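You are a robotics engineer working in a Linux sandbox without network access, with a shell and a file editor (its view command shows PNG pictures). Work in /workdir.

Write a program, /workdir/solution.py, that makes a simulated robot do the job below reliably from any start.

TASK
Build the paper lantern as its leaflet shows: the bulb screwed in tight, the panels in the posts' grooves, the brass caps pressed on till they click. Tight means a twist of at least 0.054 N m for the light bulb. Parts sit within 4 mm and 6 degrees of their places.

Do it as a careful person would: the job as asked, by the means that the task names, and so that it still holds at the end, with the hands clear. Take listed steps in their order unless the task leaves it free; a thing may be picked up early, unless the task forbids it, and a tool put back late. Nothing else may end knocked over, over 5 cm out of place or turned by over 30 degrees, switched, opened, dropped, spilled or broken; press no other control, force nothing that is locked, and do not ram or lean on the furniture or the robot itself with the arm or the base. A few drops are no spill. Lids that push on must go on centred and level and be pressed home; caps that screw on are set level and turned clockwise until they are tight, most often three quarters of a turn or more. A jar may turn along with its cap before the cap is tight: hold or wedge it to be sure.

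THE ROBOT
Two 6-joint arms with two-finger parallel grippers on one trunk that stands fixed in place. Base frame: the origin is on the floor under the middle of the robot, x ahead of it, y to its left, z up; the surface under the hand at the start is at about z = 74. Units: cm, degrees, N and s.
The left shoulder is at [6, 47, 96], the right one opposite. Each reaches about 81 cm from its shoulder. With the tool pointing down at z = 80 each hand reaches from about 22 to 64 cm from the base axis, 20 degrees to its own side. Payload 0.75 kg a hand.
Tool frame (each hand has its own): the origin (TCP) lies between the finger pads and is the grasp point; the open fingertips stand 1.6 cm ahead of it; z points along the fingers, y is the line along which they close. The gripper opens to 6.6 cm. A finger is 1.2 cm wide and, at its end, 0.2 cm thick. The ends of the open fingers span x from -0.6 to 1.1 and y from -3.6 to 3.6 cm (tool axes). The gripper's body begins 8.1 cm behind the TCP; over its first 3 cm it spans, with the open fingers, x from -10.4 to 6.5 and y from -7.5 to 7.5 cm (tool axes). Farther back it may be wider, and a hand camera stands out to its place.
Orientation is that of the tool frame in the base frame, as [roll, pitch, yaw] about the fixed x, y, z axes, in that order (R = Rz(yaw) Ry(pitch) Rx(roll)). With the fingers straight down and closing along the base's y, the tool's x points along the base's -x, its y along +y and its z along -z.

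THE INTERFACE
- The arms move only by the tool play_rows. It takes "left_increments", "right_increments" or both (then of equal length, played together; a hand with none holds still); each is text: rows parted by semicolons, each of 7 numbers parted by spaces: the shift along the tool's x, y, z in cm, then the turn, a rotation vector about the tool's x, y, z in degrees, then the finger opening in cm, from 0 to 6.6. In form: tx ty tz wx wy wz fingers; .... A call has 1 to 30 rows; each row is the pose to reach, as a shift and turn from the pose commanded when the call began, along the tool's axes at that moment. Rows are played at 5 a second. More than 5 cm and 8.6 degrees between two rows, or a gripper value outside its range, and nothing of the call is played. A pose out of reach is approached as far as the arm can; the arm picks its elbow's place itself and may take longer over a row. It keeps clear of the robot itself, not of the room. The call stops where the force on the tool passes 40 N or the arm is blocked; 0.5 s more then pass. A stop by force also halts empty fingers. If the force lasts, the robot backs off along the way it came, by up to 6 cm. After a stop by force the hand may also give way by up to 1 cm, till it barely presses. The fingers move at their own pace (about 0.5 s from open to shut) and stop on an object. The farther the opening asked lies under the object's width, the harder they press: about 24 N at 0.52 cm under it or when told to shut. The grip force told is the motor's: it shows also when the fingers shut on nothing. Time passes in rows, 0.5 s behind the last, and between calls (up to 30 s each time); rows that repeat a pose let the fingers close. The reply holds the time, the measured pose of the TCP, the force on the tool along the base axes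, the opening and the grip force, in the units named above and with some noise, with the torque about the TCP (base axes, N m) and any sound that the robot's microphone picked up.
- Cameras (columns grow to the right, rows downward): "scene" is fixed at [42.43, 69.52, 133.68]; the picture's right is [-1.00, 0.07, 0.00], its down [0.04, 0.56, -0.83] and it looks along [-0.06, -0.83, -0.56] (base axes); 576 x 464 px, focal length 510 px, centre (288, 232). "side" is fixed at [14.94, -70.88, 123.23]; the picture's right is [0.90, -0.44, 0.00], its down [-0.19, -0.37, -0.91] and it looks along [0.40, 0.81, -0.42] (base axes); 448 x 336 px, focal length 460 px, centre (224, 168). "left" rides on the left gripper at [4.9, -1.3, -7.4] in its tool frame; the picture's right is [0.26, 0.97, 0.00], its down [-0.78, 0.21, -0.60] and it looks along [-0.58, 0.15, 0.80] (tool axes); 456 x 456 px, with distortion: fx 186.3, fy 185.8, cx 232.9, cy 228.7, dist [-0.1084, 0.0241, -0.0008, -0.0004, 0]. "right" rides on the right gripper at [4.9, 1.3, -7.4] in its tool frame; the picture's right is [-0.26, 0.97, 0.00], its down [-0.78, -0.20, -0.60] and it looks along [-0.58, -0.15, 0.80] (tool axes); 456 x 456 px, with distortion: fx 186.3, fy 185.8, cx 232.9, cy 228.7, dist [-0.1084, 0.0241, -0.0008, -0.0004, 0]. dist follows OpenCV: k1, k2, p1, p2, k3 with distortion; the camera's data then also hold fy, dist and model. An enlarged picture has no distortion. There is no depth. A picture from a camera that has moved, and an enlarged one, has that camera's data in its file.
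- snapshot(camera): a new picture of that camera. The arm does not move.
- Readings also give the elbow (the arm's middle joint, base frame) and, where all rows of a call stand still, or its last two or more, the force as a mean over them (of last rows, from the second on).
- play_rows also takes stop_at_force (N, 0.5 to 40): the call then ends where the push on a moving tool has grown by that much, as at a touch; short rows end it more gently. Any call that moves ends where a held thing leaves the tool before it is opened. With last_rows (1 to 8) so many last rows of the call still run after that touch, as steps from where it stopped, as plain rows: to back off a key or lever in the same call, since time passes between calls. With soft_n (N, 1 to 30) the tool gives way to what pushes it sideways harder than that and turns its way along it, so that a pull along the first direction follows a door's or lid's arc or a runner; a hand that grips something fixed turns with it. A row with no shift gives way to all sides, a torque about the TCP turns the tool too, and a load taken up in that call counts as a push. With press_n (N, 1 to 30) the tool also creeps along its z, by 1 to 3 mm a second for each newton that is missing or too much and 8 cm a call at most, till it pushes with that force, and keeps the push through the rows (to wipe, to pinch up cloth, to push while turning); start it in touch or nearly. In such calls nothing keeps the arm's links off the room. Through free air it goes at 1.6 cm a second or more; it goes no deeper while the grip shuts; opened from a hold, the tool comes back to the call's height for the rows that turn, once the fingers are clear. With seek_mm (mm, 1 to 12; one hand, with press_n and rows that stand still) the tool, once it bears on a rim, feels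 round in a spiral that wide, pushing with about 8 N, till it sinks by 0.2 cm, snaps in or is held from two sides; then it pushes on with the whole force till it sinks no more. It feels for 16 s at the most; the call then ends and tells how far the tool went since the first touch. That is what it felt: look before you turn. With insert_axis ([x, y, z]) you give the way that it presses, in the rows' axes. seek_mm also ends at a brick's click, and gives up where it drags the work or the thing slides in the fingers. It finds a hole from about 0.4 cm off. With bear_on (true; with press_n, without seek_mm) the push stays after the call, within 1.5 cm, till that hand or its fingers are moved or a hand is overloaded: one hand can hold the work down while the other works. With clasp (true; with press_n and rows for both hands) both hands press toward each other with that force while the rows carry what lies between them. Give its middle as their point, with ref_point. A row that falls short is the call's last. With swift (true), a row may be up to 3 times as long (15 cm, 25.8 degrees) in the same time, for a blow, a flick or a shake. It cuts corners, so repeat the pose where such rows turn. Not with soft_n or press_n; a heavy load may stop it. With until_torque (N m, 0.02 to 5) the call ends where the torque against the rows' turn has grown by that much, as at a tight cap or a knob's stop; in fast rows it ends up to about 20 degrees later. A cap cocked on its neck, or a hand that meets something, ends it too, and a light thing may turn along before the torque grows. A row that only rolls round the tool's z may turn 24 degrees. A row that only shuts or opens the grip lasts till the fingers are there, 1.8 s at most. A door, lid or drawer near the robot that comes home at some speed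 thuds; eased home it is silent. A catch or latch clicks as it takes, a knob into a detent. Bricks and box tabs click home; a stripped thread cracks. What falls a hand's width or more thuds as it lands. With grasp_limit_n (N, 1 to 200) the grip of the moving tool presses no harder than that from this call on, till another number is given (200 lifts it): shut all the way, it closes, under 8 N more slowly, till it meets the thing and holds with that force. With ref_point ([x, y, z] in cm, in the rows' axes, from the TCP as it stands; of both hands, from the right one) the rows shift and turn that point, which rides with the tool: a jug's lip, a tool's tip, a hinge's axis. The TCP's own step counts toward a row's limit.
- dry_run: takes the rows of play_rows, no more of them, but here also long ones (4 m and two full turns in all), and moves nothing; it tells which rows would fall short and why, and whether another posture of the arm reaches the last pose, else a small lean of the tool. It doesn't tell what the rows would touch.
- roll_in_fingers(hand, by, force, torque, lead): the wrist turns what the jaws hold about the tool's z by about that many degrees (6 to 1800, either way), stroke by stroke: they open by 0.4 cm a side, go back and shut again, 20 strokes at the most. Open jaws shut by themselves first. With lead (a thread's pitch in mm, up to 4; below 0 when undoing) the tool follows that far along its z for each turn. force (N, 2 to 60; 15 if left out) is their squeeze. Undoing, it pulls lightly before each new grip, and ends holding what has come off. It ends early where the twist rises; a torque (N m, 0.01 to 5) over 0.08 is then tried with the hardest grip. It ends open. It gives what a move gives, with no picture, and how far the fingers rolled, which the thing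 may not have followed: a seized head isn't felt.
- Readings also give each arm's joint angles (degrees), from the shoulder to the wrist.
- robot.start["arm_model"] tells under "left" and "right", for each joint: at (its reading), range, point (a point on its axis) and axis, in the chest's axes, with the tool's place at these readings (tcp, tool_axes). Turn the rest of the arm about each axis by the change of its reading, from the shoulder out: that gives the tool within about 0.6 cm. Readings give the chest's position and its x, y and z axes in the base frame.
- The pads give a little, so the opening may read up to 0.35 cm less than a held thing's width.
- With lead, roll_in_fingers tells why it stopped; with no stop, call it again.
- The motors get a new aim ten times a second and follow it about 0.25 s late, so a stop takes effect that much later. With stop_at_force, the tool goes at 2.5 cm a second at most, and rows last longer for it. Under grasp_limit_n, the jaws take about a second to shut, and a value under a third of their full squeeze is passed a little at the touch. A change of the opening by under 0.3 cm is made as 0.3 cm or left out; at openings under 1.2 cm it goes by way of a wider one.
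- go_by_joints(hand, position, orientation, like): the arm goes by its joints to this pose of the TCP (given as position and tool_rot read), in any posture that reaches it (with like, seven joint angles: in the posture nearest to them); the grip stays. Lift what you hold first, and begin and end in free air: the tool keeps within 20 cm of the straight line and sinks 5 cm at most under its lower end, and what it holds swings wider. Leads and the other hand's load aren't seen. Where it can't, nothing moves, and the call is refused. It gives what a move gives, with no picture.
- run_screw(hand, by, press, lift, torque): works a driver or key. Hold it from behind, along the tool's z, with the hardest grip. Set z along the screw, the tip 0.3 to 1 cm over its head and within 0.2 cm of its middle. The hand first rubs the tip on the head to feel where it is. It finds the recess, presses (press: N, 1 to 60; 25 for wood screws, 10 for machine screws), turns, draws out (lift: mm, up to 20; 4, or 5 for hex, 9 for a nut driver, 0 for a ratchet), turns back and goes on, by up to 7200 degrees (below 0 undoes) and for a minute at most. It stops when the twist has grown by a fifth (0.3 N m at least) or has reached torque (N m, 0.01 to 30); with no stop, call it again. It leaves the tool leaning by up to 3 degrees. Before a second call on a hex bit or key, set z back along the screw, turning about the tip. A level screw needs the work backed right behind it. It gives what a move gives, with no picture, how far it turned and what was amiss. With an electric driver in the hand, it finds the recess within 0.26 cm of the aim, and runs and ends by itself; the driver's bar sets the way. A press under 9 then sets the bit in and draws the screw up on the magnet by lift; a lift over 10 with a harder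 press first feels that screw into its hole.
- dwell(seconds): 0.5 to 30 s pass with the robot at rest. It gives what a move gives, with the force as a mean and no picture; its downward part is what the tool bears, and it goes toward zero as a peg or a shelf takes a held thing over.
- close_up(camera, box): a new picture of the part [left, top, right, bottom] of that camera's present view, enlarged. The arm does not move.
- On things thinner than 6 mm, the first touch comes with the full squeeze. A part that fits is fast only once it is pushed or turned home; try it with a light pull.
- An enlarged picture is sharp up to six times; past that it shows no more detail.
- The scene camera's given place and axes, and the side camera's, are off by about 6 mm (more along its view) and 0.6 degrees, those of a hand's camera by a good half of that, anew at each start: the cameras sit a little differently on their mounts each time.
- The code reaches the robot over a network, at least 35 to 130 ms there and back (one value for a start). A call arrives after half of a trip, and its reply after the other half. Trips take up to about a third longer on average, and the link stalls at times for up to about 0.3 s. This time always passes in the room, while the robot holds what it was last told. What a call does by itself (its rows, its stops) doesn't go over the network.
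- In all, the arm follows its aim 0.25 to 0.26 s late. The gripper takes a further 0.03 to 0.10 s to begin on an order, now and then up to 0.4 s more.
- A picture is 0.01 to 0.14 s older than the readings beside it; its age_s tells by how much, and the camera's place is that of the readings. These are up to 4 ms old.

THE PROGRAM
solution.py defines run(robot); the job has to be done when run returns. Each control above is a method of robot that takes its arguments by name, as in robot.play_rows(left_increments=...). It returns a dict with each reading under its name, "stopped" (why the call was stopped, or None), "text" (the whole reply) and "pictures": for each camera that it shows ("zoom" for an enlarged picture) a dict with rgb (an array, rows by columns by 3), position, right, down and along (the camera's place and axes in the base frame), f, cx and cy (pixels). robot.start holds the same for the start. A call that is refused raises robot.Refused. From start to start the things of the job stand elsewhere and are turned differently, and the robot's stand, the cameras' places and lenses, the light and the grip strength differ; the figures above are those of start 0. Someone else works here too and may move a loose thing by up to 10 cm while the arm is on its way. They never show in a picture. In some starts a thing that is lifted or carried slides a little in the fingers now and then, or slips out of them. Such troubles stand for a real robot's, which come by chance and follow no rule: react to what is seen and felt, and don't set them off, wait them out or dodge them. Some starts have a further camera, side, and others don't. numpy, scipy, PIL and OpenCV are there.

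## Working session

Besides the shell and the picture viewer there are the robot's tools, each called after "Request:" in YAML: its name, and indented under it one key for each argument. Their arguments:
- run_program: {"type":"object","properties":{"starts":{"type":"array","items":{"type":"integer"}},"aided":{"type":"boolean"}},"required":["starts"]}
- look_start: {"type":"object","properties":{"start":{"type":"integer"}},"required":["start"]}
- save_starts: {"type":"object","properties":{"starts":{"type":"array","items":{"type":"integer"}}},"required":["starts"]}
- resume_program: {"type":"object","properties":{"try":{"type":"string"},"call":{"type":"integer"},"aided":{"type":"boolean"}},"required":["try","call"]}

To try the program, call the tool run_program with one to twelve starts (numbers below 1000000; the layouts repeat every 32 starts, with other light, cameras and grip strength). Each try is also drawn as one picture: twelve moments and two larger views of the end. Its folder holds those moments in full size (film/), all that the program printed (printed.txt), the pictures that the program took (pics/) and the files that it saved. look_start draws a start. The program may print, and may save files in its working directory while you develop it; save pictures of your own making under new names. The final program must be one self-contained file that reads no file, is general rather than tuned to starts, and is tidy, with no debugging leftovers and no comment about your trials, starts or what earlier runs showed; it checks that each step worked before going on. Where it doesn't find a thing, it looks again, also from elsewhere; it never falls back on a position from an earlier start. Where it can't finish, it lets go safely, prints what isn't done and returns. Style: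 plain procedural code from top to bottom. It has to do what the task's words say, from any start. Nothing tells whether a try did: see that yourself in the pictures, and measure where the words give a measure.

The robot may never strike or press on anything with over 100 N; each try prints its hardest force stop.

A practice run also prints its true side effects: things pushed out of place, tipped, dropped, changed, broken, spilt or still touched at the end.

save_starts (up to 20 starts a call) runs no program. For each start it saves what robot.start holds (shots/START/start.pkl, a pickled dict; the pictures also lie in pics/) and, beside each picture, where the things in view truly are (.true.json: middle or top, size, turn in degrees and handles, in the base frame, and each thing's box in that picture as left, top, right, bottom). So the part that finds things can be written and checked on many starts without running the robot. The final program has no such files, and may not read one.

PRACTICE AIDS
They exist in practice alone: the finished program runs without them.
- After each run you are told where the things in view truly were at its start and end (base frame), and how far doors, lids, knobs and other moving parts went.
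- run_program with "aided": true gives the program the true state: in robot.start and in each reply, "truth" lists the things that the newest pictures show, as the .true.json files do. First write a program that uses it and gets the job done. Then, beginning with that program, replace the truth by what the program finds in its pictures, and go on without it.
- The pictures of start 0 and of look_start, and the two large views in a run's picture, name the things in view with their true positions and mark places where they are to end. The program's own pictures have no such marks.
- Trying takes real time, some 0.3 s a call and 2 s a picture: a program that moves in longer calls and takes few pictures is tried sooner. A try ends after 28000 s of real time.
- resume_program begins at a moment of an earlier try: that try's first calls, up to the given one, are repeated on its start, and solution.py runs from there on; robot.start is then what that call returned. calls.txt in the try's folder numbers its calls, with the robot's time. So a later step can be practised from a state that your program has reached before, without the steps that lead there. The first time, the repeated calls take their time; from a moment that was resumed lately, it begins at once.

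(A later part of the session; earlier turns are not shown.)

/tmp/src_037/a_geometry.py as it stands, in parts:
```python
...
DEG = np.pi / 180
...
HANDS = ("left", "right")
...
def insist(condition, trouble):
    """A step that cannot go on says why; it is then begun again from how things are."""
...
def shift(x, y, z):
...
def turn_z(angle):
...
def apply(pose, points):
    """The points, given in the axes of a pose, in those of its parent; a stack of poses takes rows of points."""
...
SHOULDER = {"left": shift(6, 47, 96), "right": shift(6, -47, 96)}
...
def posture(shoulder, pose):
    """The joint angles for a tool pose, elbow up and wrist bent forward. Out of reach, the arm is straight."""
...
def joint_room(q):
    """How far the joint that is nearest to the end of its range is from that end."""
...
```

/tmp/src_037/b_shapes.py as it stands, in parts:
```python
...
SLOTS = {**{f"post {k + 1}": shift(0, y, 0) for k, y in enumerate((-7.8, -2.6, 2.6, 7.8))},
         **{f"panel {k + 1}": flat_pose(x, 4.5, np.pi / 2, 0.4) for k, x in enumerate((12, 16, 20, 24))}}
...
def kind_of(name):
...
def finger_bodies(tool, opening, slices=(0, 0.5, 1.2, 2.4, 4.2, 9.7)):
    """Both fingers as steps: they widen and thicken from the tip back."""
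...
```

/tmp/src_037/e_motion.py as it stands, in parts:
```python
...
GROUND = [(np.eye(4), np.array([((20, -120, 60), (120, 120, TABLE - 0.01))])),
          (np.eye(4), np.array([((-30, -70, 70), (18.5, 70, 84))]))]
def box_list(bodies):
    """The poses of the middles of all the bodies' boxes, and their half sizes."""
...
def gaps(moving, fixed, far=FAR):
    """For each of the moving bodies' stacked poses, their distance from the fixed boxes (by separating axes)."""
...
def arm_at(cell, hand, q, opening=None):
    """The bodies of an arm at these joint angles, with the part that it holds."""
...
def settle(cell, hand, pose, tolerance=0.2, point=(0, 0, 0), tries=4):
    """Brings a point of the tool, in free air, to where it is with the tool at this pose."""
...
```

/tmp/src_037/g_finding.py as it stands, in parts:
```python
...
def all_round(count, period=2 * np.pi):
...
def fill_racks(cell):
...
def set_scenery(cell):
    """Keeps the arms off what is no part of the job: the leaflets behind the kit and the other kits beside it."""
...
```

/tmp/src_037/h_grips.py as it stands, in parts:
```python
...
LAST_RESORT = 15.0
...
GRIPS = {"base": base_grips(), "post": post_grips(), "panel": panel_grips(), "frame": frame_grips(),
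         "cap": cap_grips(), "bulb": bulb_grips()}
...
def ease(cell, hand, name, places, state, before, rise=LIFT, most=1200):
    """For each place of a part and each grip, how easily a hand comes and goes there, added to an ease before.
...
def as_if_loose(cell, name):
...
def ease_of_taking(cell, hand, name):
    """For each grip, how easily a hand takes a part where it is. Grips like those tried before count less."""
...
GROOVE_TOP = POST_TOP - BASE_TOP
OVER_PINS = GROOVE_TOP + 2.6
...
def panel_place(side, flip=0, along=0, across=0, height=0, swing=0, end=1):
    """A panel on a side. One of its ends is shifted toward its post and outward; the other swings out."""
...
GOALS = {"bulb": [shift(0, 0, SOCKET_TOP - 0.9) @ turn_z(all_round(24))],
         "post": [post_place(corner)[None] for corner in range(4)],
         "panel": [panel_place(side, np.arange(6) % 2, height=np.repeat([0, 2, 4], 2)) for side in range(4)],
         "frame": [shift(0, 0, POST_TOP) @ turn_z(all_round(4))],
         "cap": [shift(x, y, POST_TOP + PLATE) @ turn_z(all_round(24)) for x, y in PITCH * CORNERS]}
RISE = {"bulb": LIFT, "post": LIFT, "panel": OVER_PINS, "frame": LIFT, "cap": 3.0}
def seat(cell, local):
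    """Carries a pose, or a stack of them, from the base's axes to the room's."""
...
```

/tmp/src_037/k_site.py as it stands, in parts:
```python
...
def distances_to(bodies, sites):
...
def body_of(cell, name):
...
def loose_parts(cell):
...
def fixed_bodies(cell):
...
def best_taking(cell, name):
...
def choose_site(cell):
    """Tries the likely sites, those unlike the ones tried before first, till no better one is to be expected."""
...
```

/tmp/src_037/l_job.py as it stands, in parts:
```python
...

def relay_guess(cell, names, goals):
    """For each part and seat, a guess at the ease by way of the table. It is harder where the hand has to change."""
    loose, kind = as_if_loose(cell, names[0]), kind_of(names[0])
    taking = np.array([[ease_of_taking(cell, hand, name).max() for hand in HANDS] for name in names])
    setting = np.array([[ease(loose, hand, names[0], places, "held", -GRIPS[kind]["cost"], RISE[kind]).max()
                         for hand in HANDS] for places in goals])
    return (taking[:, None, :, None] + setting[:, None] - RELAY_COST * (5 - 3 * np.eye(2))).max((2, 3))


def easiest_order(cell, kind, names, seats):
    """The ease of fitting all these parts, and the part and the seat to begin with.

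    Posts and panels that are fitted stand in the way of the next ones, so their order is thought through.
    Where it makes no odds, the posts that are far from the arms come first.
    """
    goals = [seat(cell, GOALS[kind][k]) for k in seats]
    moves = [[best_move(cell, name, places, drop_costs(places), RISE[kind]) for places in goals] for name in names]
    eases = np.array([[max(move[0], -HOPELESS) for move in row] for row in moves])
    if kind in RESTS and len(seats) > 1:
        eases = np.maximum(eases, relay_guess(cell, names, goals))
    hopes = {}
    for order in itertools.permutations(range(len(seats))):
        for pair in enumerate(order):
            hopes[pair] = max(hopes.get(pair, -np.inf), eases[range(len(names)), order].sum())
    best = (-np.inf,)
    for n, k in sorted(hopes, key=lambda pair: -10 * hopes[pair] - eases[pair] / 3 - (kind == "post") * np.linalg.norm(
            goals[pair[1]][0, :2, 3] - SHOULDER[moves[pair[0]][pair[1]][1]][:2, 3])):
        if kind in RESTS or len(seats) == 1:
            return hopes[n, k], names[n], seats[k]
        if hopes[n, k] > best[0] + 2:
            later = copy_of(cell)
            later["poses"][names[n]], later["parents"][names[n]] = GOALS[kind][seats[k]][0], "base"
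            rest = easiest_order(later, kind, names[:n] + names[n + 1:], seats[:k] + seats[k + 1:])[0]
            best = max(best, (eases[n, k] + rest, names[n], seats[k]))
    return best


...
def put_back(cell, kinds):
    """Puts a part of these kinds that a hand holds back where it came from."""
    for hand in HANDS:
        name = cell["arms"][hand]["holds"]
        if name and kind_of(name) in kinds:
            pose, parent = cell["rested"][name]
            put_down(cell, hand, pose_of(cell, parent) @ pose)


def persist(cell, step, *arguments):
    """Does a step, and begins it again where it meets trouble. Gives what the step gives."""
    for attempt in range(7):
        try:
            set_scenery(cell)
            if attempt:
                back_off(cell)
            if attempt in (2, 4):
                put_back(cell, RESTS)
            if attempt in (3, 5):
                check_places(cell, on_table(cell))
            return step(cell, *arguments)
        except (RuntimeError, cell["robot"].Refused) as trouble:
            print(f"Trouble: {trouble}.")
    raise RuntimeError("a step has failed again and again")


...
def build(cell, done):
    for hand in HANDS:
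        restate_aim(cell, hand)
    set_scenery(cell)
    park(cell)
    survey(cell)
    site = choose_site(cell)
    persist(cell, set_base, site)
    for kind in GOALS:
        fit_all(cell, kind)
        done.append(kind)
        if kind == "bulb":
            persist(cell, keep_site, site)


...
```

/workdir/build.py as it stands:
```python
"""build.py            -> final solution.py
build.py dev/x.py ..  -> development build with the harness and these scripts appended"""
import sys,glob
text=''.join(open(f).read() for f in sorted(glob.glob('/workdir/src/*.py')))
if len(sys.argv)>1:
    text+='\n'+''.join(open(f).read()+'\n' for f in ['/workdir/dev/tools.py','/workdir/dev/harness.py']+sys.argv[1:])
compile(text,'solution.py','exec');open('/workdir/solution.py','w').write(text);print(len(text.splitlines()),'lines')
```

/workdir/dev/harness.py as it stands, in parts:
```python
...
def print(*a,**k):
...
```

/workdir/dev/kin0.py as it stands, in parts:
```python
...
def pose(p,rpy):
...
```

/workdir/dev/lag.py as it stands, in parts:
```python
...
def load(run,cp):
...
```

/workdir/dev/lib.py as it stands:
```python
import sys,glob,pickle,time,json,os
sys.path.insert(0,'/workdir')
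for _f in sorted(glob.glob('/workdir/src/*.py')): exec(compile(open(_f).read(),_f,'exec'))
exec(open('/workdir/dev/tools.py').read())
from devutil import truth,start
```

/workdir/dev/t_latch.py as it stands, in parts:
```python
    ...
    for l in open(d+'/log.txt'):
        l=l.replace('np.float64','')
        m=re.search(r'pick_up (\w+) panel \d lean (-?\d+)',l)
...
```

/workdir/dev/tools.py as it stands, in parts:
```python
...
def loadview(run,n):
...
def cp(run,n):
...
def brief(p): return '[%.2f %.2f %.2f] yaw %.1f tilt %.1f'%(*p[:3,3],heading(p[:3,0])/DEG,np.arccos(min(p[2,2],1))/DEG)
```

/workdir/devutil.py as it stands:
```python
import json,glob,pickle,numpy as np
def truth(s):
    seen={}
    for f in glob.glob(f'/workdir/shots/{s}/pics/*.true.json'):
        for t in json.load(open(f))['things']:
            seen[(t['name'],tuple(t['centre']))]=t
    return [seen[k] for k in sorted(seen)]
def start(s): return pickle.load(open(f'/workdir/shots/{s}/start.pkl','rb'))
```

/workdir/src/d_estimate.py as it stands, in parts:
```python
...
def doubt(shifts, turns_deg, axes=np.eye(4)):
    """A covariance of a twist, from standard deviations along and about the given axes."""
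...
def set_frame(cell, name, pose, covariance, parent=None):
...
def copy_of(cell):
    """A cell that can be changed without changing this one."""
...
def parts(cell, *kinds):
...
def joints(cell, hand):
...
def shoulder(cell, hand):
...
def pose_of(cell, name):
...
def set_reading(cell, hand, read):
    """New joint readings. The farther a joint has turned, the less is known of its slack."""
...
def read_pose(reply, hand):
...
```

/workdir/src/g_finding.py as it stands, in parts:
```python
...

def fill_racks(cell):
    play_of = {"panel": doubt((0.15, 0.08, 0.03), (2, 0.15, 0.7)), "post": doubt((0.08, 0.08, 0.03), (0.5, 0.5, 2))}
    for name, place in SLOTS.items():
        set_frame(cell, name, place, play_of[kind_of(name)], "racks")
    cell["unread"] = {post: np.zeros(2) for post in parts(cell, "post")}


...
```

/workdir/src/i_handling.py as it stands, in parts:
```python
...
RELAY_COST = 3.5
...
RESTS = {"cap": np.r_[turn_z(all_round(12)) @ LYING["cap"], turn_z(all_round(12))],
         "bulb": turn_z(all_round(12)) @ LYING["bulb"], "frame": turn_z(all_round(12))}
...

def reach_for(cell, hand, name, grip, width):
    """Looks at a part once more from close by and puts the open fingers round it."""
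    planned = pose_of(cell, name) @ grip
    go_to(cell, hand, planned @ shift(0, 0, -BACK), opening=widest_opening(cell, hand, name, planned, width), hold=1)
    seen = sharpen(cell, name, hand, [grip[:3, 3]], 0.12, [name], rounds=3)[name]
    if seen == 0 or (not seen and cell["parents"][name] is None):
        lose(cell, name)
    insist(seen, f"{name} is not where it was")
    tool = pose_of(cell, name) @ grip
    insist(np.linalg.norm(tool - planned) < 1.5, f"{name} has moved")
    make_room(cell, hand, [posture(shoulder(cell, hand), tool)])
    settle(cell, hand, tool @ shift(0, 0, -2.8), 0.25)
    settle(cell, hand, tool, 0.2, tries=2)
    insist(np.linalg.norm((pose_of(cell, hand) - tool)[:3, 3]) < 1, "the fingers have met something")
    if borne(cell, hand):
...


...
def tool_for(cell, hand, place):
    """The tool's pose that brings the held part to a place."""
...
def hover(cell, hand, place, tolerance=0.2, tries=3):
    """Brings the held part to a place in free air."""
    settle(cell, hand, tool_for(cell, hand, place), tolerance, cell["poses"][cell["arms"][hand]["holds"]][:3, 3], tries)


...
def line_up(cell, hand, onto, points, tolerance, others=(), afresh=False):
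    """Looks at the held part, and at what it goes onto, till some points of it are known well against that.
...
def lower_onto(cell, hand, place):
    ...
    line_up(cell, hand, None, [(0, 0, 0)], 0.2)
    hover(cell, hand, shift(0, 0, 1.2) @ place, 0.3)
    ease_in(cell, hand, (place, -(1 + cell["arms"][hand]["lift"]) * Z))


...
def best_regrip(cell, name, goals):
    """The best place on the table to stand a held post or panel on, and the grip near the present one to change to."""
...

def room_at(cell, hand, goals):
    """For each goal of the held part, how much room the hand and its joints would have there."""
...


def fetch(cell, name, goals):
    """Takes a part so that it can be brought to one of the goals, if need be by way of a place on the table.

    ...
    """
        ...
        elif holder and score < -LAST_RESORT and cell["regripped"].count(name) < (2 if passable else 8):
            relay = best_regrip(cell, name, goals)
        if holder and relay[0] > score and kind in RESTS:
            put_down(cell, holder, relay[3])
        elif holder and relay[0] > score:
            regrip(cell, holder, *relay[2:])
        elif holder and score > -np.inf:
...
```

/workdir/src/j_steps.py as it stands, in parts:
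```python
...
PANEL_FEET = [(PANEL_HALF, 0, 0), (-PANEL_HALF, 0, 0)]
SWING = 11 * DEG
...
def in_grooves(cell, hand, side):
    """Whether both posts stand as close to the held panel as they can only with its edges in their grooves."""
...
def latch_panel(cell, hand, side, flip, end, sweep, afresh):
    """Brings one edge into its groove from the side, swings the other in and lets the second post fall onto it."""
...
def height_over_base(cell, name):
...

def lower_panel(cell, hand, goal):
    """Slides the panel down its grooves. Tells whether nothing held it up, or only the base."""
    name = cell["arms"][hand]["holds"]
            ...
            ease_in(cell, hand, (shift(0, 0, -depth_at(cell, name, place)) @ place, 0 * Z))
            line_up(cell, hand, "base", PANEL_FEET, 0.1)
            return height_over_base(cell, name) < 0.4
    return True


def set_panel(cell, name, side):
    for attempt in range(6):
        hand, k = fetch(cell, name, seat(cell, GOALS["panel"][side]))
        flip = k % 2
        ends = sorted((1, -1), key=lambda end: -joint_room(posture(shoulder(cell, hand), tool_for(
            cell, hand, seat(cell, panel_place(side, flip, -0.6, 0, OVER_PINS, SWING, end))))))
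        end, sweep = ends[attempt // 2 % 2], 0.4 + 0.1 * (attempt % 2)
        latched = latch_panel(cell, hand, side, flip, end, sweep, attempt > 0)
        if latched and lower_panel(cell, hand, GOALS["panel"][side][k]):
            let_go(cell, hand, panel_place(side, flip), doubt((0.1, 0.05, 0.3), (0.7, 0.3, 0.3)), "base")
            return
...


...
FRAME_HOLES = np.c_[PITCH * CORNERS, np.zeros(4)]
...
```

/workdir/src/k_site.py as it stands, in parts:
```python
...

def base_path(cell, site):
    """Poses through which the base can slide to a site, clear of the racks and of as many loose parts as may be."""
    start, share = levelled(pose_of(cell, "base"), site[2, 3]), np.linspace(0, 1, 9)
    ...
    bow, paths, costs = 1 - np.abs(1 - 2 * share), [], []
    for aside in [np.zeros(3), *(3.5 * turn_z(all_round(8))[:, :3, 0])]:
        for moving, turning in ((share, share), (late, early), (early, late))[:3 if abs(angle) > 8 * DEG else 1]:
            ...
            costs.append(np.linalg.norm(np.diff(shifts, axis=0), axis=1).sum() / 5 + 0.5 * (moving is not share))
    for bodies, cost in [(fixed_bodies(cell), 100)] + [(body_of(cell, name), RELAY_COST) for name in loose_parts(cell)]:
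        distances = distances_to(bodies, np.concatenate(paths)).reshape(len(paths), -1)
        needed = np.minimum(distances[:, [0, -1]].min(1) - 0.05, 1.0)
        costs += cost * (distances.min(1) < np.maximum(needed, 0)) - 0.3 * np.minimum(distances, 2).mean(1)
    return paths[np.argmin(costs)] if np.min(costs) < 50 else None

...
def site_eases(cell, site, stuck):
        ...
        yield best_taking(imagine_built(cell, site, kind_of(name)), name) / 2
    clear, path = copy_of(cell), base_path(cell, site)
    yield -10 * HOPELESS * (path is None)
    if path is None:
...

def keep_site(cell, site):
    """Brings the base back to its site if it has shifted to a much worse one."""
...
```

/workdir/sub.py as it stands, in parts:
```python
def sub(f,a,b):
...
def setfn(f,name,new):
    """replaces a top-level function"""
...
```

```bash
cd /workdir && grep -n "def finger_bodies" -B22 -A22 src/a_geometry.py | cut -c1-160; cat > /tmp/a4.py <<'EOF'
exec(open('/workdir/dev/lib.py').read())
import re
out=[]
for d in sorted(glob.glob('runs/044_*')+glob.glob('runs/036_*')):
    if not os.path.exists(d+'/calls.pkl') or not os.path.exists(d+'/views'): continue
    C={n:(k,kw,r) for n,k,kw,r in pickle.load(open(d+'/calls.pkl','rb'))}
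    V=sorted(int(f[-8:-4]) for f in glob.glob(d+'/views/*.pkl'))
    for l in open(d+'/log.txt'):
        m=re.match(r'\[(\d+) \d+s\] pick_up (\w+) (bulb|cap \d) lean (-?\d+)',l)
        if not m: continue
        n0,h=int(m[1]),m[2]
        ns=[n for n in range(n0+1,n0+16) if n in C and 'grasp_limit_n' in C[n][1]]
        if not ns: continue
        v=max(x for x in V if x<ns[0]);c,_=pickle.load(open(d+'/views/%04d.pkl'%v,'rb'));P=np.zeros((216,216));c['doubt']=P
        row=[]
        for n in range(v+1,ns[0]):
            if n not in C: continue
            r=C[n][2];set_reading(c,h,posture(SHOULDER[h],read_pose(r,h)));c['arms'][h]['width']=r[h+'_width']
            g=gaps(arm_at(c,h,joints(c,h)[None])[-2:],box_list(GROUND[:1]))[0]
            if g<1.2: row.append((round(g,2),r[h+'_force'][2]))
        if row: out.append((min(g for g,_ in row),d[5:],m[3],int(m[4]),row))
out.sort()
print(len(out))
for o in out[:34]: print(o[1:])
EOF
python3 /tmp/a4.py | sed 's/np.float64//g' | cut -c1-160
```

```text
188
('044_start55', 'bulb', 33, [((-0.15), 9.6), ((-0.12), -3.8)])
('036_start100', 'bulb', 29, [((-0.06), 6.8), ((-0.09), 8.4), ((-0.09), 11.1), ((-0.04), -3.1)])
('044_start55', 'cap 3', -40, [((-0.07), 4.5)])
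('044_start49', 'cap 4', -20, [((0.38), 3.5), ((0.23), 2.7), ((-0.04), 2.9)])
('044_start55', 'cap 1', 41, [((-0.04), 3.0)])
('044_start89', 'cap 3', 30, [((0.35), 2.8), ((0.16), 2.1), ((-0.04), 6.3)])
('044_start84', 'cap 2', 50, [((-0.02), 7.2), ((-0.03), -2.2), ((-0.02), 7.2)])
('036_start101', 'cap 1', 40, [((-0.02), 4.7), ((-0.01), -1.7), ((-0.02), 5.9)])
('036_start97', 'cap 2', 49, [((-0.02), -1.9)])
('036_start97', 'cap 4', 40, [((0.0), 8.4), ((-0.02), 10.7), ((-0.01), 0.8)])
('036_start98', 'cap 1', 34, [((-0.02), 4.0)])
('044_start54', 'cap 2', 30, [((0.05), 2.9), ((-0.02), 4.3)])
('036_start100', 'cap 4', -21, [((-0.01), 5.9)])
('036_start100', 'cap 4', -20, [((-0.01), 5.9)])
('036_start106', 'cap 2', 40, [((-0.01), -0.8), ((0.01), -0.4)])
('036_start103', 'cap 1', 50, [((-0.0), 6.7)])
('036_start73', 'cap 1', -35, [((0.02), 5.8), ((0.01), 3.9), ((0.0), 5.3)])
('036_start73', 'cap 4', 20, [((0.0), 7.5), ((0.0), 6.1), ((0.01), 7.3)])
('044_start59', 'cap 3', 40, [((-0.0), 6.1), ((0.04), -4.9)])
('036_start106', 'cap 4', 31, [((0.01), 1.9)])
('036_start96', 'cap 4', -19, [((0.01), 4.9)])
('044_start49', 'bulb', 35, [((0.01), 4.8), ((0.15), 2.4)])
('044_start53', 'cap 4', 49, [((0.01), 12.3), ((0.01), 8.0)])
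('044_start58', 'cap 1', -20, [((0.01), 5.4)])
('044_start59', 'cap 2', -30, [((0.01), 6.7)])
('044_start59', 'cap 3', 39, [((0.01), 3.6)])
('044_start84', 'cap 4', 40, [((0.01), 3.1)])
('036_start101', 'cap 2', 50, [((0.02), 4.3)])
('036_start103', 'cap 3', 40, [((0.02), 7.0)])
('036_start103', 'cap 3', 40, [((0.02), 7.0)])
('036_start73', 'cap 3', 41, [((0.02), 7.8)])
('036_start97', 'cap 3', 31, [((0.02), 2.8)])
('036_start99', 'cap 3', 51, [((0.02), 11.8), ((0.03), 6.3)])
('044_start55', 'cap 2', 21, [((0.02), 3.2)])
```

```bash
cd /workdir && grep -h "def finger_bodies" -B16 -A26 src/*.py | cut -c1-160; grep -n "met something" -B8 runs/044_start49/log.txt | cut -c1-170; grep -n "frame is no longer" -B7 runs/044_start{49,89}/log.txt | cut -c22-220
```

```text
# ---------------------------------------------------------------- the shape of an arm

FINGER_TIP = 1.55
TIPS = np.array([0.3, 0, FINGER_TIP])
HAND_BODY = np.array([((-2.5, -7.5, -11.2), (3.2, 7.5, -8.1)), ((-3, -3, -18), (3.5, 3, -11.2)),
                      ((-10.8, -2.6, -15), (-2.5, 2.6, -9))])
CAMERA_STALK = np.array([((3.2, 0.1, -10), (6.3, 2.5, -6.3))])
ARM_LINKS = {1: [((-2.5, -3.5, 0), (2.5, 3.5, 30)), ((-2.5, -3.5, 27), (9, 3.5, 33))],
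             2: [((-2.6, -3.3, 0), (2.6, 3.3, 30))], 4: [((-2.8, -3, -2.5), (2.8, 3, 4))]}


def mirrored(boxes):
    return np.sort(boxes * (1, -1, 1), axis=1)


def finger_bodies(tool, opening, slices=(0, 0.5, 1.2, 2.4, 4.2, 9.7)):
    """Both fingers as steps: they widen and thicken from the tip back."""
    finger = np.array([((-0.3 - 0.31 * taper, 0, FINGER_TIP - back),
                        (0.9 + 0.34 * taper, 0.2 + 0.33 * taper, FINGER_TIP - front))
                       for front, back, taper in zip(slices, slices[1:], np.minimum(slices[1:], 6.6))])
    return [(tool @ shift(0, opening / 2, 0), finger), (tool @ shift(0, -opening / 2, 0), mirrored(finger))]


def body_boxes(hand):
    return np.concatenate([HAND_BODY, CAMERA_STALK if hand == "right" else mirrored(CAMERA_STALK)])


def arm_bodies(hand, links, opening):
    """The arm as bodies: each a pose with the boxes that it carries."""
    return ([(links[k], np.array(boxes, float)) for k, boxes in ARM_LINKS.items()]
            + [(links[6], body_boxes(hand))] + finger_bodies(links[6], opening))
507-[375 653s] let_go right panel 3 [ 40.58 -15.86  78.68] yaw 60.6 tilt 0.3 lean 49 az 61
508-[378 656s]    see 378 left base q0.49 n198 s2  [ 0.02 -0.02 -0.01] [ 0.  0. -0.]
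509-[378 656s]    see 378 left panel 3 q0.71 n297 s1  [-0.03  0.03  0.06] [0.3 0.  0. ]
510-[378 656s]   -> is_seated panel 3 1 True mm [-0.3  0.3  0.6] deg [0.3 0.  0. ]
511-[378 656s] CHECKPOINT fit_next 8
512-[378 656s] ===== fit_next panel
513-[378 656s] pick_up left panel 4 lean 70 az -91 at [ 3.65 -0.   13.38] [59.97 -0.48 74.44] yaw 89.8 tilt 1.6
514-[380 662s]    see 380 left panel 4 q0.59 n530 s3  [-0.1   0.14  0.1 ] [-0.1 -0.  -0.3]
515:[384 668s] !! Trouble: the fingers have met something.
txt-577-[428 733s]    see 428 scene cap 1 q0.39 n92 s1 REJECTED [ 0.    0.47 -0.01] [ 1.4 -1.2  0. ]
txt-578-[428 733s]    see 428 scene cap 1 q0.31 n92 s1 REJECTED [ 0.   -0.21 -0.09] [-10.4  -0.   -0. ]
txt-579-[428 733s]   -> examine scene camera cap 1 [ 62.1  -44.81] True [ 60.6  -44.67  74.85] yaw 3.8 tilt 92.2
txt-580-[428 733s] pick_up right frame lean 10 az -97 at [-0.3   0.    4.08] [ 48.23 -37.92  74.  ] yaw 82.7 tilt 0.1
txt-581-[431 742s]    see 431 right frame q0.72 n555 s4  [0.1  0.08 0.01] [-0.  0.  0.]
txt-582-[435 748s]    reply play_rows stopped in row 7 (right hand): the held thing left the tool; the commanded pose is now the measured one
txt-583-[436 749s] lose frame
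txt:584:[436 749s] !! Trouble: frame is no longer in the hand.

txt-691-[504 1011s] pick_up right frame lean 20 az 60 at [0.28 0.   4.13] [ 60.72 -18.83  74.02] yaw 60.1 tilt 0.0
txt-692-[506 1016s]    see 506 right frame q0.70 n601 s8  [-0.08  0.04  0.12] [-0.1  0.   0.1]
txt-693-[511 1022s]    see 511 scene frame q0.78 n784 s0  [ 0.05 -0.02  0.06] [ 0.1  0.  -0.2]
txt-694-[511 1022s]   -> line_up None sd 0.100 mm [ 606.4 -188.2  787. ] deg [-0.   0.1 59.9]
txt-695-[511 1022s]   -> pick_up width 1.31
txt-696-[513 1031s]    reply play_rows stopped in row 4 (right hand): the held thing left the tool; the commanded pose is now the measured one
txt-697-[514 1032s] lose frame
txt:698:[514 1032s] !! Trouble: frame is no longer in the hand.
```

```bash
cd /workdir && cat > /tmp/a5.py <<'EOF'
exec(open('/workdir/dev/lib.py').read())
import re
for d in sorted(glob.glob('runs/044_*')+glob.glob('runs/036_*')+glob.glob('runs/035_*')):
    if not os.path.exists(d+'/log.txt'): continue
    T=open(d+'/log.txt').read();m=re.search(r'\[(\d+) \d+s\] CHECKPOINT fit_next 5',T)
    if not m or not os.path.exists(d+'/cp_%04d.pkl'%int(m[1])): continue
    c=cp(d[5:],m[1]);B=pose_of(c,'base')
    print(d[5:],'(%.0f,%.0f)'%tuple(B[:2,3]),'racks (%.0f,%.0f)'%tuple(pose_of(c,'racks')[:2,3]),'%.0f'%easiest_order(c,'panel',parts(c,'panel'),[0,1,2,3])[0],' '.join(h[0]+n+':'+l for h,n,l in re.findall(r'pick_up (\w+) panel (\d) lean (-?\d+)',T)),'take',[round(best_taking(c,n)) if best_taking(c,n)>-1e3 else None for n in parts(c,'panel')],'fails',T.count('in_grooves False'))
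EOF
python3 /tmp/a5.py | cut -c1-160
```

```text
035_start33 (45,-14) racks (36,-5) -25 r1:-20 r2:-30 r3:40 r4:-60 take [0, -2, -2, -6] fails 1
035_start67 (42,2) racks (31,10) -13 l3:-20 l2:-20 l1:-50 l4:60 take [0, -1, 0, 0] fails 2
035_start68 (47,6) racks (35,15) -10 l2:-20 l1:-20 l4:-50 l3:-50 take [0, -1, -1, 0] fails 0
035_start69 (47,9) racks (35,21) -7 l2:-10 l4:-20 l3:-40 take [0, 0, -1, 0] fails 0
035_start71 (40,2) racks (30,10) -8 l2:-10 l4:-20 l1:-40 l3:-50 take [0, -1, -1, 0] fails 0
035_start73 (35,-28) racks (35,-5) -23 r1:-20 r2:-30 r3:-50 r4:70 take [0, -2, -2, -6] fails 0
035_start74 (30,-11) racks (31,11) -17 l2:-30 l4:-50 l3:-50 r1:50 take [0, -1, -1, 0] fails 0
035_start75 (46,7) racks (36,16) -9 l2:-20 l3:-20 l4:-40 l1:-50 take [0, -1, -1, 0] fails 0
035_start76 (42,-3) racks (31,11) -17 l2:-30 l3:60 r1:-50 l4:-30 take [0, 0, -1, 0] fails 0
035_start77 (45,7) racks (35,15) -6 l2:-10 l1:-10 l4:-40 l3:-40 take [0, -1, -1, 0] fails 0
035_start78 (40,-4) racks (31,10) -21 l1:-30 l2:-30 l3:-50 l4:70 take [0, -1, 0, 0] fails 0
035_start79 (41,6) racks (31,15) -4 l2:-2 l3:-10 l4:-30 l1:-40 take [0, -1, -1, 0] fails 1
036_start100 (46,5) racks (35,16) -11 l2:-20 l1:-20 l3:-50 l4:-50 take [0, -1, -1, 0] fails 15
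036_start101 (47,9) racks (35,21) -8 l3:-20 l4:-20 l2:-40 l1:-50 take [0, -1, -1, 0] fails 0
036_start102 (46,6) racks (36,15) -10 l2:-20 l1:-20 l4:-50 l3:-50 take [0, -1, -1, -1] fails 0
036_start103 (40,2) racks (30,10) -9 l2:-20 l1:-20 l4:-40 l3:-50 take [0, -1, -1, 0] fails 0
036_start104 (45,-23) racks (35,-4) -19 r1:20 r2:-30 r3:-50 r4:-60 take [0, -2, -2, -5] fails 0
036_start105 (36,-28) racks (36,-5) -21 r1:-20 r2:-30 r3:-50 r4:-60 take [0, -2, -2, -6] fails 1
036_start106 (33,-10) racks (31,11) -23 l4:40 l3:30 r1:50 r2:-60 take [0, -1, 0, 0] fails 0
036_start73 (36,-28) racks (36,-5) -22 r1:-20 r2:-30 r3:-50 r4:70 take [0, -2, -2, -6] fails 1
036_start96 (46,6) racks (36,16) -9 l2:20 l1:-20 l4:-50 l3:-50 take [0, 0, -1, 0] fails 0
036_start97 (48,-16) racks (35,-4) -36 r1:20 r2:30 r3:-30 l4:-70 take [0, -2, -2, -5] fails 1
036_start98 (45,6) racks (35,15) -9 l2:-20 l3:-20 l4:-50 l1:-50 take [0, -1, -1, 0] fails 0
036_start99 (41,1) racks (31,11) -13 l2:-20 l1:-20 l3:-40 l4:70 take [0, 0, -1, 0] fails 1
044_start48 (45,6) racks (35,16) -8 l2:-20 l1:-20 l4:-40 l3:-50 take [0, -1, -1, 0] fails 0
044_start49 (45,-18) racks (36,-5) -60 r1:20 r2:30 r3:50 l4:70 l4:70 take [0, -2, -2, -23] fails 0
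044_start50 (43,-6) racks (30,6) -115 r1:-40 l2:-50 l4:30 take [0, 0, None, -3] fails 0
044_start53 (40,1) racks (31,10) -9 l2:-20 l1:-20 l4:-40 l3:-50 take [0, -1, -1, 0] fails 0
044_start54 (40,2) racks (31,10) -9 l2:-20 l4:-20 l1:-40 l3:-50 take [0, -1, -1, 0] fails 1
044_start55 (51,25) racks (35,36) -1 l4:-1 l1:-20 l3:-10 l3:4 l2:-20 take [0, -1, -1, 0] fails 0
044_start56 (40,5) racks (31,16) -4 l2:-2 l1:-10 l4:-30 l3:-40 take [0, 0, -1, 0] fails 0
044_start58 (31,-3) racks (32,16) -28 l1:-30 l3:-20 l4:70 take [0, -1, -1, 0] fails 7
044_start59 (46,6) racks (31,16) -9 l3:-20 l1:-20 l2:-50 l4:-50 take [0, -1, -1, 0] fails 0
044_start84 (37,-6) racks (36,15) -36 l1:-30 l2:-30 l3:-60 l4:-60 take [0, -1, -1, 0] fails 0
044_start89 (36,-6) racks (35,16) -18 l1:-30 l2:-30 l4:60 l3:-60 take [0, -1, -1, 0] fails 5
```

```bash
cd /workdir && sed -n '/^JOINT_RANGE/,/^def link_poses/p' src/a_geometry.py | head -24; sed -n '/^def posture/,/^# ---/p' src/a_geometry.py; cat > /tmp/a6.py <<'EOF'
exec(open('/workdir/dev/lib.py').read())
cell,_=loadview('044_start58',414);hand='left'
print(cell['fitted'],cell['bound for'])
for flip in (0,1):
  for end in (1,-1):
    for h in (OVER_PINS+.7,OVER_PINS,GROOVE_TOP):
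        q=posture(shoulder(cell,hand),tool_for(cell,hand,seat(cell,panel_place(cell['bound for'],flip,-.6,0,h,SWING,end))))
        print(flip,end,(q/DEG).round(0),(joint_room(q)/DEG).round(1))
print((joints(cell,hand)/DEG).round(0),(cell['angles']['left offsets']/DEG).round(1),(cell['angles']['right offsets']/DEG).round(1),brief(shoulder(cell,'left')),brief(shoulder(cell,'right')),SHOULDER['left'][:3,3])
EOF
python3 /tmp/a6.py
```

```text
JOINT_RANGE = DEG * np.array([[-150, -80, 23, -150, 11, -172], [150, 70.5, 168, 150, 124, 172]])
JOINT_ENDS = DEG * np.array([[-174, -103, 12, -174, 1, -174], [174, 69.9, 177, 174, 125.9, 174]])
ELBOW, FOREARM, HAND_LENGTH = np.array([5.955, 0, 30.0]), 30.0, 19.975


def link_poses(shoulder, q):
def posture(shoulder, pose):
    """The joint angles for a tool pose, elbow up and wrist bent forward. Out of reach, the arm is straight."""
    pose = inverse(shoulder) @ pose
    wrist = pose[..., :3, 3] - HAND_LENGTH * pose[..., :3, 2]
    upper, crook = np.linalg.norm(ELBOW), np.arctan2(ELBOW[0], ELBOW[2])
    cosine = np.clip(((wrist ** 2).sum(-1) - upper ** 2 - FOREARM ** 2) / (2 * upper * FOREARM), -1, 1)
    bend = np.arccos(cosine)
    waist = heading(wrist)
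    pitch = (np.arctan2(np.hypot(wrist[..., 0], wrist[..., 1]), wrist[..., 2])
             - np.arctan2(FOREARM * np.sin(bend), upper + FOREARM * cosine))
    rot = turn_y(-pitch - bend) @ turn_z(-waist) @ pose
    return np.stack([waist, pitch - crook, bend + crook, np.arctan2(rot[..., 1, 2], rot[..., 0, 2]),
                     np.arccos(np.clip(rot[..., 2, 2], -1, 1)), np.arctan2(rot[..., 2, 1], -rot[..., 2, 0])], -1)


def joint_room(q):
    """How far the joint that is nearest to the end of its range is from that end."""
    return np.minimum(q - JOINT_RANGE[0], JOINT_RANGE[1] - q).min(-1)
{('bulb', 0): 'bulb', ('post', 3): 'post 2', ('post', 2): 'post 4', ('post', 0): 'post 1', ('post', 1): 'post 3', ('panel', 3): 'panel 1', ('panel', 0): 'panel 3'} 2
0 1 [-85.  39.  56.  70.  73. -88.] 31.9
0 1 [-85.  39.  57.  71.  72. -89.] 31.8
0 1 [-85.  40.  60.  72.  71. -93.] 30.9
0 -1 [-87.  63.  11.  72. 102. -77.] -11.8
0 -1 [-87.  63.  11.  72. 101. -77.] -11.8
0 -1 [-87.  66.  11.  72. 101. -80.] -11.8
1 1 [-55.  66.  11. -75. 139.  93.] -14.9
1 1 [-55.  66.  11. -74. 139.  94.] -14.7
1 1 [-55.  68.  11. -72. 138.  96.] -14.2
1 -1 [-52.  65.  11. -75. 121.  85.] -11.8
1 -1 [-52.  65.  11. -75. 121.  86.] -11.8
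1 -1 [-52.  67.  11. -74. 121.  88.] -11.8
[-87.  62.  17.  72. 101. -79.] [ 0.6  0.2 -0.2 -1.7 -0.2 -2.7] [ 0.6 -0.1 -0.5 -2.3 -2.2 -2. ] [6.95 47.42 96.10] yaw 0.2 tilt 0.2 [6.40 -46.64 96.40] yaw 0.1 tilt 0.7 [ 6. 47. 96.]
```

```bash
cd /workdir && cat > /tmp/e3.py <<'EOF'
from sub import *
# panels
sub('j_', '''def set_panel(cell, name, side):
    for attempt in range(6):
        hand, k = fetch(cell, name, seat(cell, GOALS["panel"][side]))
        flip = k % 2
        ends = sorted((1, -1), key=lambda end: -joint_room(posture(shoulder(cell, hand), tool_for(
            cell, hand, seat(cell, panel_place(side, flip, -0.6, 0, OVER_PINS, SWING, end))))))
        end, sweep = ends[attempt // 2 % 2], 0.4 + 0.1 * (attempt % 2)
        latched = latch_panel(cell, hand, side, flip, end, sweep, attempt > 0)
        if latched and lower_panel(cell, hand, GOALS["panel"][side][k]):
''', '''def leading_ends(cell, hand, side, flip):
    """The ends that the held panel can lead with, the one that leaves the joints more room first."""
    ends = np.array([1, -1])
    places = seat(cell, np.array([panel_place(side, flip, -0.6, 0, OVER_PINS, SWING, end) for end in ends]))
    bend = joint_room(posture(shoulder(cell, hand), tool_for(cell, hand, places)))
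    return ends[np.argsort(-bend)[[0, int(bend.min() > 2 * DEG)]]]


def set_panel(cell, name, side):
    for attempt in range(6):
        hand, k = fetch(cell, name, seat(cell, GOALS["panel"][side]))
        flip = k % 2
        end, sweep = leading_ends(cell, hand, side, flip)[attempt // 2 % 2], 0.4 + 0.1 * (attempt % 2)
        latched = latch_panel(cell, hand, side, flip, end, sweep, attempt > 0)
        if latched and lower_panel(cell, hand, side, GOALS["panel"][side][k]):
''')
sub('j_', '''def lower_panel(cell, hand, goal):
    """Slides the panel down its grooves. Tells whether nothing held it up, or only the base."""''', '''def lower_panel(cell, hand, side, goal):
    """Slides the panel down its grooves. Tells whether it has got so far that it can be let go of."""''')
sub('j_', '''            line_up(cell, hand, "base", PANEL_FEET, 0.1)
            return height_over_base(cell, name) < 0.4
''', '''            return in_grooves(cell, hand, side) and height_over_base(cell, name) < 5.5
''')
# hover check, table clamp
sub('i_', '''    settle(cell, hand, tool_for(cell, hand, place), tolerance, cell["poses"][cell["arms"][hand]["holds"]][:3, 3], tries)
''', '''    name = cell["arms"][hand]["holds"]
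    settle(cell, hand, tool_for(cell, hand, place), tolerance, cell["poses"][name][:3, 3], tries)
    insist(np.linalg.norm((pose_of(cell, name) - place)[:3, 3]) < 1.4, f"{name} does not get over its place")
''')
sub('i_', '''def reach_for(cell, hand, name, grip, width):''', '''def off_table(cell, hand, tool):
    """The least shift upward that keeps the fingertips off the table at a tool's pose."""
    gap = gaps(finger_bodies(tool[None], cell["arms"][hand]["width"]), box_list(GROUND[:1]))[0]
    return shift(0, 0, max(0.03 - gap, 0))


def reach_for(cell, hand, name, grip, width):''')
sub('i_', '''f"{name} has moved")
''', '''f"{name} has moved")
    tool = off_table(cell, hand, tool) @ tool
''')
sub('i_', '''    hover(cell, hand, shift(0, 0, 1.2) @ place, 0.3)
''', '''    place = off_table(cell, hand, tool_for(cell, hand, place)) @ place
    hover(cell, hand, shift(0, 0, 1.2) @ place, 0.3)
''')
# racks
sub('g_', '''def fill_racks(cell):
    play_of = {"panel": doubt((0.15, 0.08, 0.03), (2, 0.15, 0.7)), "post": doubt((0.08, 0.08, 0.03), (0.5, 0.5, 2))}
    for name, place in SLOTS.items():
        set_frame(cell, name, place, play_of[kind_of(name)], "racks")
    cell["unread"] = {post: np.zeros(2) for post in parts(cell, "post")}
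''', '''def fill_racks(cell, names=SLOTS):
    play_of = {"panel": doubt((0.15, 0.08, 0.03), (1.5, 0.15, 0.7)), "post": doubt((0.08, 0.08, 0.03), (0.5, 0.5, 2))}
    for name in names:
        set_frame(cell, name, SLOTS[name], play_of[kind_of(name)], "racks")
    cell["unread"].update({name: np.zeros(2) for name in names if kind_of(name) == "post"})


def right_panels(cell):
    """A panel can lean only a little in its rack. One that seems to lean more has been mixed up with the next."""
    fill_racks(cell, [name for name in parts(cell, "panel")
                      if cell["parents"][name] == "racks" and cell["poses"][name][2, 2] < np.cos(3.5 * DEG)])
''')
sub('l_', '''            set_scenery(cell)
            if attempt:''', '''            set_scenery(cell)
            right_panels(cell)
            if attempt:''')
# base path
sub('k_', '''def base_path(cell, site):
    """Poses through which the base can slide to a site, clear of the racks and of as many loose parts as may be."""''',
'''def base_path(cell, site, margin=0.3):
    """Poses through which the base can slide to a site, a margin off the racks and clear of most loose parts."""''')
sub('k_', '''*(3.5 * turn_z(all_round(8))[:, :3, 0])]:''', '''*(3.5 * turn_z(all_round(8))[:, :3, 0]), *(6 * turn_z(all_round(8))[:, :3, 0])]:''')
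sub('k_', '''    for bodies, cost in [(fixed_bodies(cell), 100)] + [(body_of(cell, name), RELAY_COST) for name in loose_parts(cell)]:
        distances = distances_to(bodies, np.concatenate(paths)).reshape(len(paths), -1)
        needed = np.minimum(distances[:, [0, -1]].min(1) - 0.05, 1.0)
        costs += cost * (distances.min(1) < np.maximum(needed, 0)) - 0.3 * np.minimum(distances, 2).mean(1)
''', '''    hindrances = [(fixed_bodies(cell), margin, 100), (fixed_bodies(cell), 1.0, 2)]
    for bodies, wanted, cost in hindrances + [(body_of(cell, name), 1.0, RELAY_COST) for name in loose_parts(cell)]:
        distances = distances_to(bodies, np.concatenate(paths)).reshape(len(paths), -1)
        needed = np.minimum(distances[:, 0] - 0.05, np.clip(distances[:, -1] - 0.05, 0, wanted))
        costs += cost * (distances.min(1) < needed) - 0.3 * np.minimum(distances, 2).mean(1)
''')
sub('k_', '''copy_of(cell), base_path(cell, site)
''', '''copy_of(cell), base_path(cell, site, 1.0)
''')
sub('k_', '''def keep_site(cell, site):''', '''def take_site(cell):
    """Brings the base to the best site that it can be brought to, and gives that site."""
    for _ in range(3):
        site = choose_site(cell)
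        persist(cell, set_base, site)
        if cKDTree(apply(site, FRAME_HOLES)).query(apply(pose_of(cell, "base"), FRAME_HOLES))[0].max() < 2.5:
            break
    return site


def keep_site(cell, site):''')
sub('l_', '''    site = choose_site(cell)
    persist(cell, set_base, site)
''', '''    site = take_site(cell)
''')
# regrip as a planned fallback
setfn('l_', 'relay_guess', '')
sub('i_', '''def room_at(cell, hand, goals):''', '''def relay_guess(cell, names, goals):
    """For each part, seat and hand that takes the part, a guess at the ease by way of the table.

    It is harder where the hand has to change, which it cannot for a part that does not rest on the table.
    """
    loose, kind = as_if_loose(cell, names[0]), kind_of(names[0])
    taking = np.array([[ease_of_taking(cell, hand, name).max() for hand in HANDS] for name in names])
    setting = np.array([[ease(loose, hand, names[0], places, "held", -GRIPS[kind]["cost"], RISE[kind]).max()
                         for hand in HANDS] for places in goals])
    costs = (2 * RELAY_COST, 5 * RELAY_COST) if kind in RESTS else (LAST_RESORT + 2 * RELAY_COST, np.inf)
    return (taking[:, None, :, None] + setting[:, None] - np.where(np.eye(2), *costs)).max(3)


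def room_at(cell, hand, goals):''')
sub('i_', '''            relay = best_regrip(cell, name, goals)
''', '''            relay = best_regrip(cell, name, goals)
        elif not holder and score < -LAST_RESORT:
            guess, taker = max(zip(relay_guess(cell, [name], [goals])[0, 0], HANDS))
            relay = guess, taker, np.argmax(ease_of_taking(cell, taker, name))
''')
sub('l_', '''    if kind in RESTS and len(seats) > 1:
        eases = np.maximum(eases, relay_guess(cell, names, goals))
''', '''    if eases.min() < (0 if kind in RESTS else -LAST_RESORT) and len(seats) > 1:
        eases = np.maximum(eases, relay_guess(cell, names, goals).max(2))
''')
EOF
PYTHONPATH=/workdir python3 /tmp/e3.py && python3 build.py && cat sub.py && grep -n "def easiest_order" -B8 src/l_job.py
```

```text
3003 lines
def sub(f,a,b):
    f=f if '/' in f else __import__('glob').glob('/workdir/src/%s*.py'%f)[0]
    t=open(f).read();assert t.count(a)==1,(f,a[:80],t.count(a));open(f,'w').write(t.replace(a,b))
def setfn(f,name,new):
    """replaces a top-level function"""
    import re
    f=f if '/' in f else __import__('glob').glob('/workdir/src/%s*.py'%f)[0]
    t=open(f).read();m=re.search(r'^def %s\(.*?(?=\n\n\n|\Z)'%name,t,re.S|re.M);assert m,name
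    open(f,'w').write(t[:m.start()]+new.strip('\n')+('\n' if m.end()==len(t) else '')+t[m.end():])
32-    persist(cell, check_places, ["base"])
33-    check_cameras(cell)
34-    persist(cell, find, KIT)
35-
36-
37-
38-
39-
40:def easiest_order(cell, kind, names, seats):
```

```bash
cd /workdir && python3 - <<'EOF'
import re
f='/workdir/src/l_job.py';t=open(f).read();open(f,'w').write(re.sub(r'\n{4,}','\n\n\n',t))
EOF
grep -h -B9 -A7 "^\[677 1267s\]   -> hover" runs/044_start89/log.txt | cut -c1-200; echo; grep -h -B7 -A6 "^\[579 1072s\]   -> hover" runs/036_start10*/log.txt | cut -c1-200;  echo; grep -h -B6 -A4 "^\[224 436s\]   -> hover" runs/044_start55/log.txt | cut -c1-200
```

```text
[660 1240s] ===== fit_next cap
[660 1240s] pick_up left cap 3 lean 2 az 29 at [-0.95  0.    1.6 ] [33.78 30.85 74.85] yaw 29.1 tilt 88.3
[662 1248s]    see 662 left cap 3 q0.82 n214 s16  [ 0.01 -0.38  0.1 ] [ 0.6  0.9 -0.5]
[671 1257s]    see 671 left cap 3 q0.91 n199 s1  [-0.09  0.04 -0.19] [ 2.3  3.  -0.5]
[671 1257s]   -> line_up None sd 0.130 mm [337.  308.8 795.1] deg [-9.8 92.   8.6]
[671 1257s]   -> pick_up width 1.57
[671 1257s] put_down left [46.4   6.86 74.91] yaw 60.0 tilt 90.0
[673 1263s]    see 673 left cap 3 q0.88 n194 s3  [ 0.22 -0.04 -0.04] [-1.4 -2.5  0.5]
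[673 1263s]   -> line_up None sd 0.146 mm [466.6  61.6 798.2] deg [-46.4  78.2  48.3]
[677 1267s]   -> hover mm [-4.9 -4.6 -1.1] deg [ 0.   0.1 -0.5]
[678 1269s]   -> ease_in mm [-0.8 -1.9  1.3] deg [ 0.2 -0.4 -0.1] F [-0. -0. -1.] read [-6.3  4.8  2.6]
[678 1269s] let_go left cap 3 [46.63  6.88 74.99] yaw 59.8 tilt 89.6 lean 1 az 56
[681 1272s]    see 681 left cap 3 q0.84 n214 s1  [ 0.05 -0.41  0.11] [ 0.2 -0.1 -0. ]
[681 1272s] pick_up left cap 3 lean 30 az -120 at [-0.97  0.    1.52] [46.79  6.74 74.9 ] yaw 59.8 tilt 89.9
[684 1281s]    see 684 left cap 3 q0.84 n184 s2  [0.04 0.03 0.12] [ 0. -0. -0.]
[695 1292s]    see 695 left cap 3 q0.90 n137 s0  [-0.    0.03  0.12] [ 0.3 -0.6  0.7]
[695 1292s]   -> line_up None sd 0.129 mm [470.1  67.7 794.4] deg [-45.6  80.7  47.5]

[572 1058s]    see 572 right cap 3 q0.79 n85 s1  [-0.15 -0.06  0.04] [-1.2  0.5 -0.9]
[572 1058s]   -> line_up None sd 0.137 mm [341.1 -77.  793.7] deg [-60.5  75.3  57.9]
[572 1058s]   -> pick_up width 1.57
[572 1058s] put_down right [ 48.56 -14.65  74.93] yaw 180.0 tilt 90.0
[573 1058s]    see 573 scene cap 2 q0.79 n91 s0  [ 0. -0. -0.] [0.1 0.1 0. ]
[575 1067s]    see 575 right cap 3 q0.78 n91 s0  [-0.08 -0.01  0.01] [0.2 0.6 0. ]
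[575 1067s]   -> line_up None sd 0.139 mm [ 488.6 -136.8  801.1] deg [-128.1   -0.4  126. ]
[579 1072s]   -> hover mm [-7.3 -6.4 -6.8] deg [-0.2  1.  -0.7]
[580 1073s]   -> ease_in mm [-8.4 -5.  -7.2] deg [ 0.2  1.2 -0.8] F [-0. -0. -1.] read [1.3 1.5 1.9]
[580 1073s] let_go right cap 3 [ 49.28 -14.15  75.77] yaw 179.8 tilt 91.2 lean -10 az 179
[583 1076s]    see 583 right cap 3 q0.79 n162 s10  [-0.04 -1.04 -0.72] [ 0.9  0.8 -0.1]
[583 1076s] pick_up right cap 3 lean 41 az -1 at [-0.92  0.    1.68] [ 49.22 -13.68  74.93] yaw 179.0 tilt 90.7
[585 1081s]    see 585 right cap 3 q0.86 n180 s2  [-0.02 -0.11 -0.01] [ 0.2 -0.9  0.1]
[596 1092s]    see 596 right cap 3 q0.95 n73 s1  [-0.04 -0.04 -0.11] [-1.5  3.2  0.8]

[220 432s]    see 220 right post 3 q0.80 n223 s0  [-0.01 -0.02 -0.01] [ 0.1 -0.   0.1]
[221 432s]    see 221 right base q0.69 n192 s0  [ 0.01  0.   -0.01] [ 0. -0. -0.]
[221 432s]    see 221 right post 3 q0.79 n227 s0  [-0. -0. -0.] [ 0.  -0.   0.1]
[222 432s]    see 222 scene base q0.61 n231 s2  [ 0.02 -0.17 -0.17] [ 0.1  0.  -0.1]
[222 432s]    see 222 scene post 3 q0.46 n107 s1  [ 0.02  0.02 -0.01] [0.  0.  0.3]
[222 432s]   -> line_up base sd 0.042 mm [55.9 63.6 56.6] deg [   7.6   16.8 -178.4]
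[224 436s]   -> hover mm [-0.7  5.8 10.1] deg [ 0.6  0.8 -0.6]
[225 437s]   -> ease_in mm [ 2.7 18.4 11.6] deg [ 1.8  0.8 -0.8] F [-0.42 -0.68 -1.2 ] read [ 0.6 -3.5 18.7]
[226 439s]   -> ease_in mm [ 1.5 24.  13.9] deg [ 1.8  1.4 -1.3] F [-0.21 -0.34 -1.5 ] read [-0.9 -3.5 18.1]
[227 440s]   -> ease_in mm [-3.  -1.2  1.9] deg [ 0.1 -0.   0.3] F [0. 0. 0.] read [-1.4  1.9 -2.9]
[231 447s]    see 231 right base q0.72 n351 s1  [ 0.06 -0.04 -0.01] [0.1 0.2 0. ]
```

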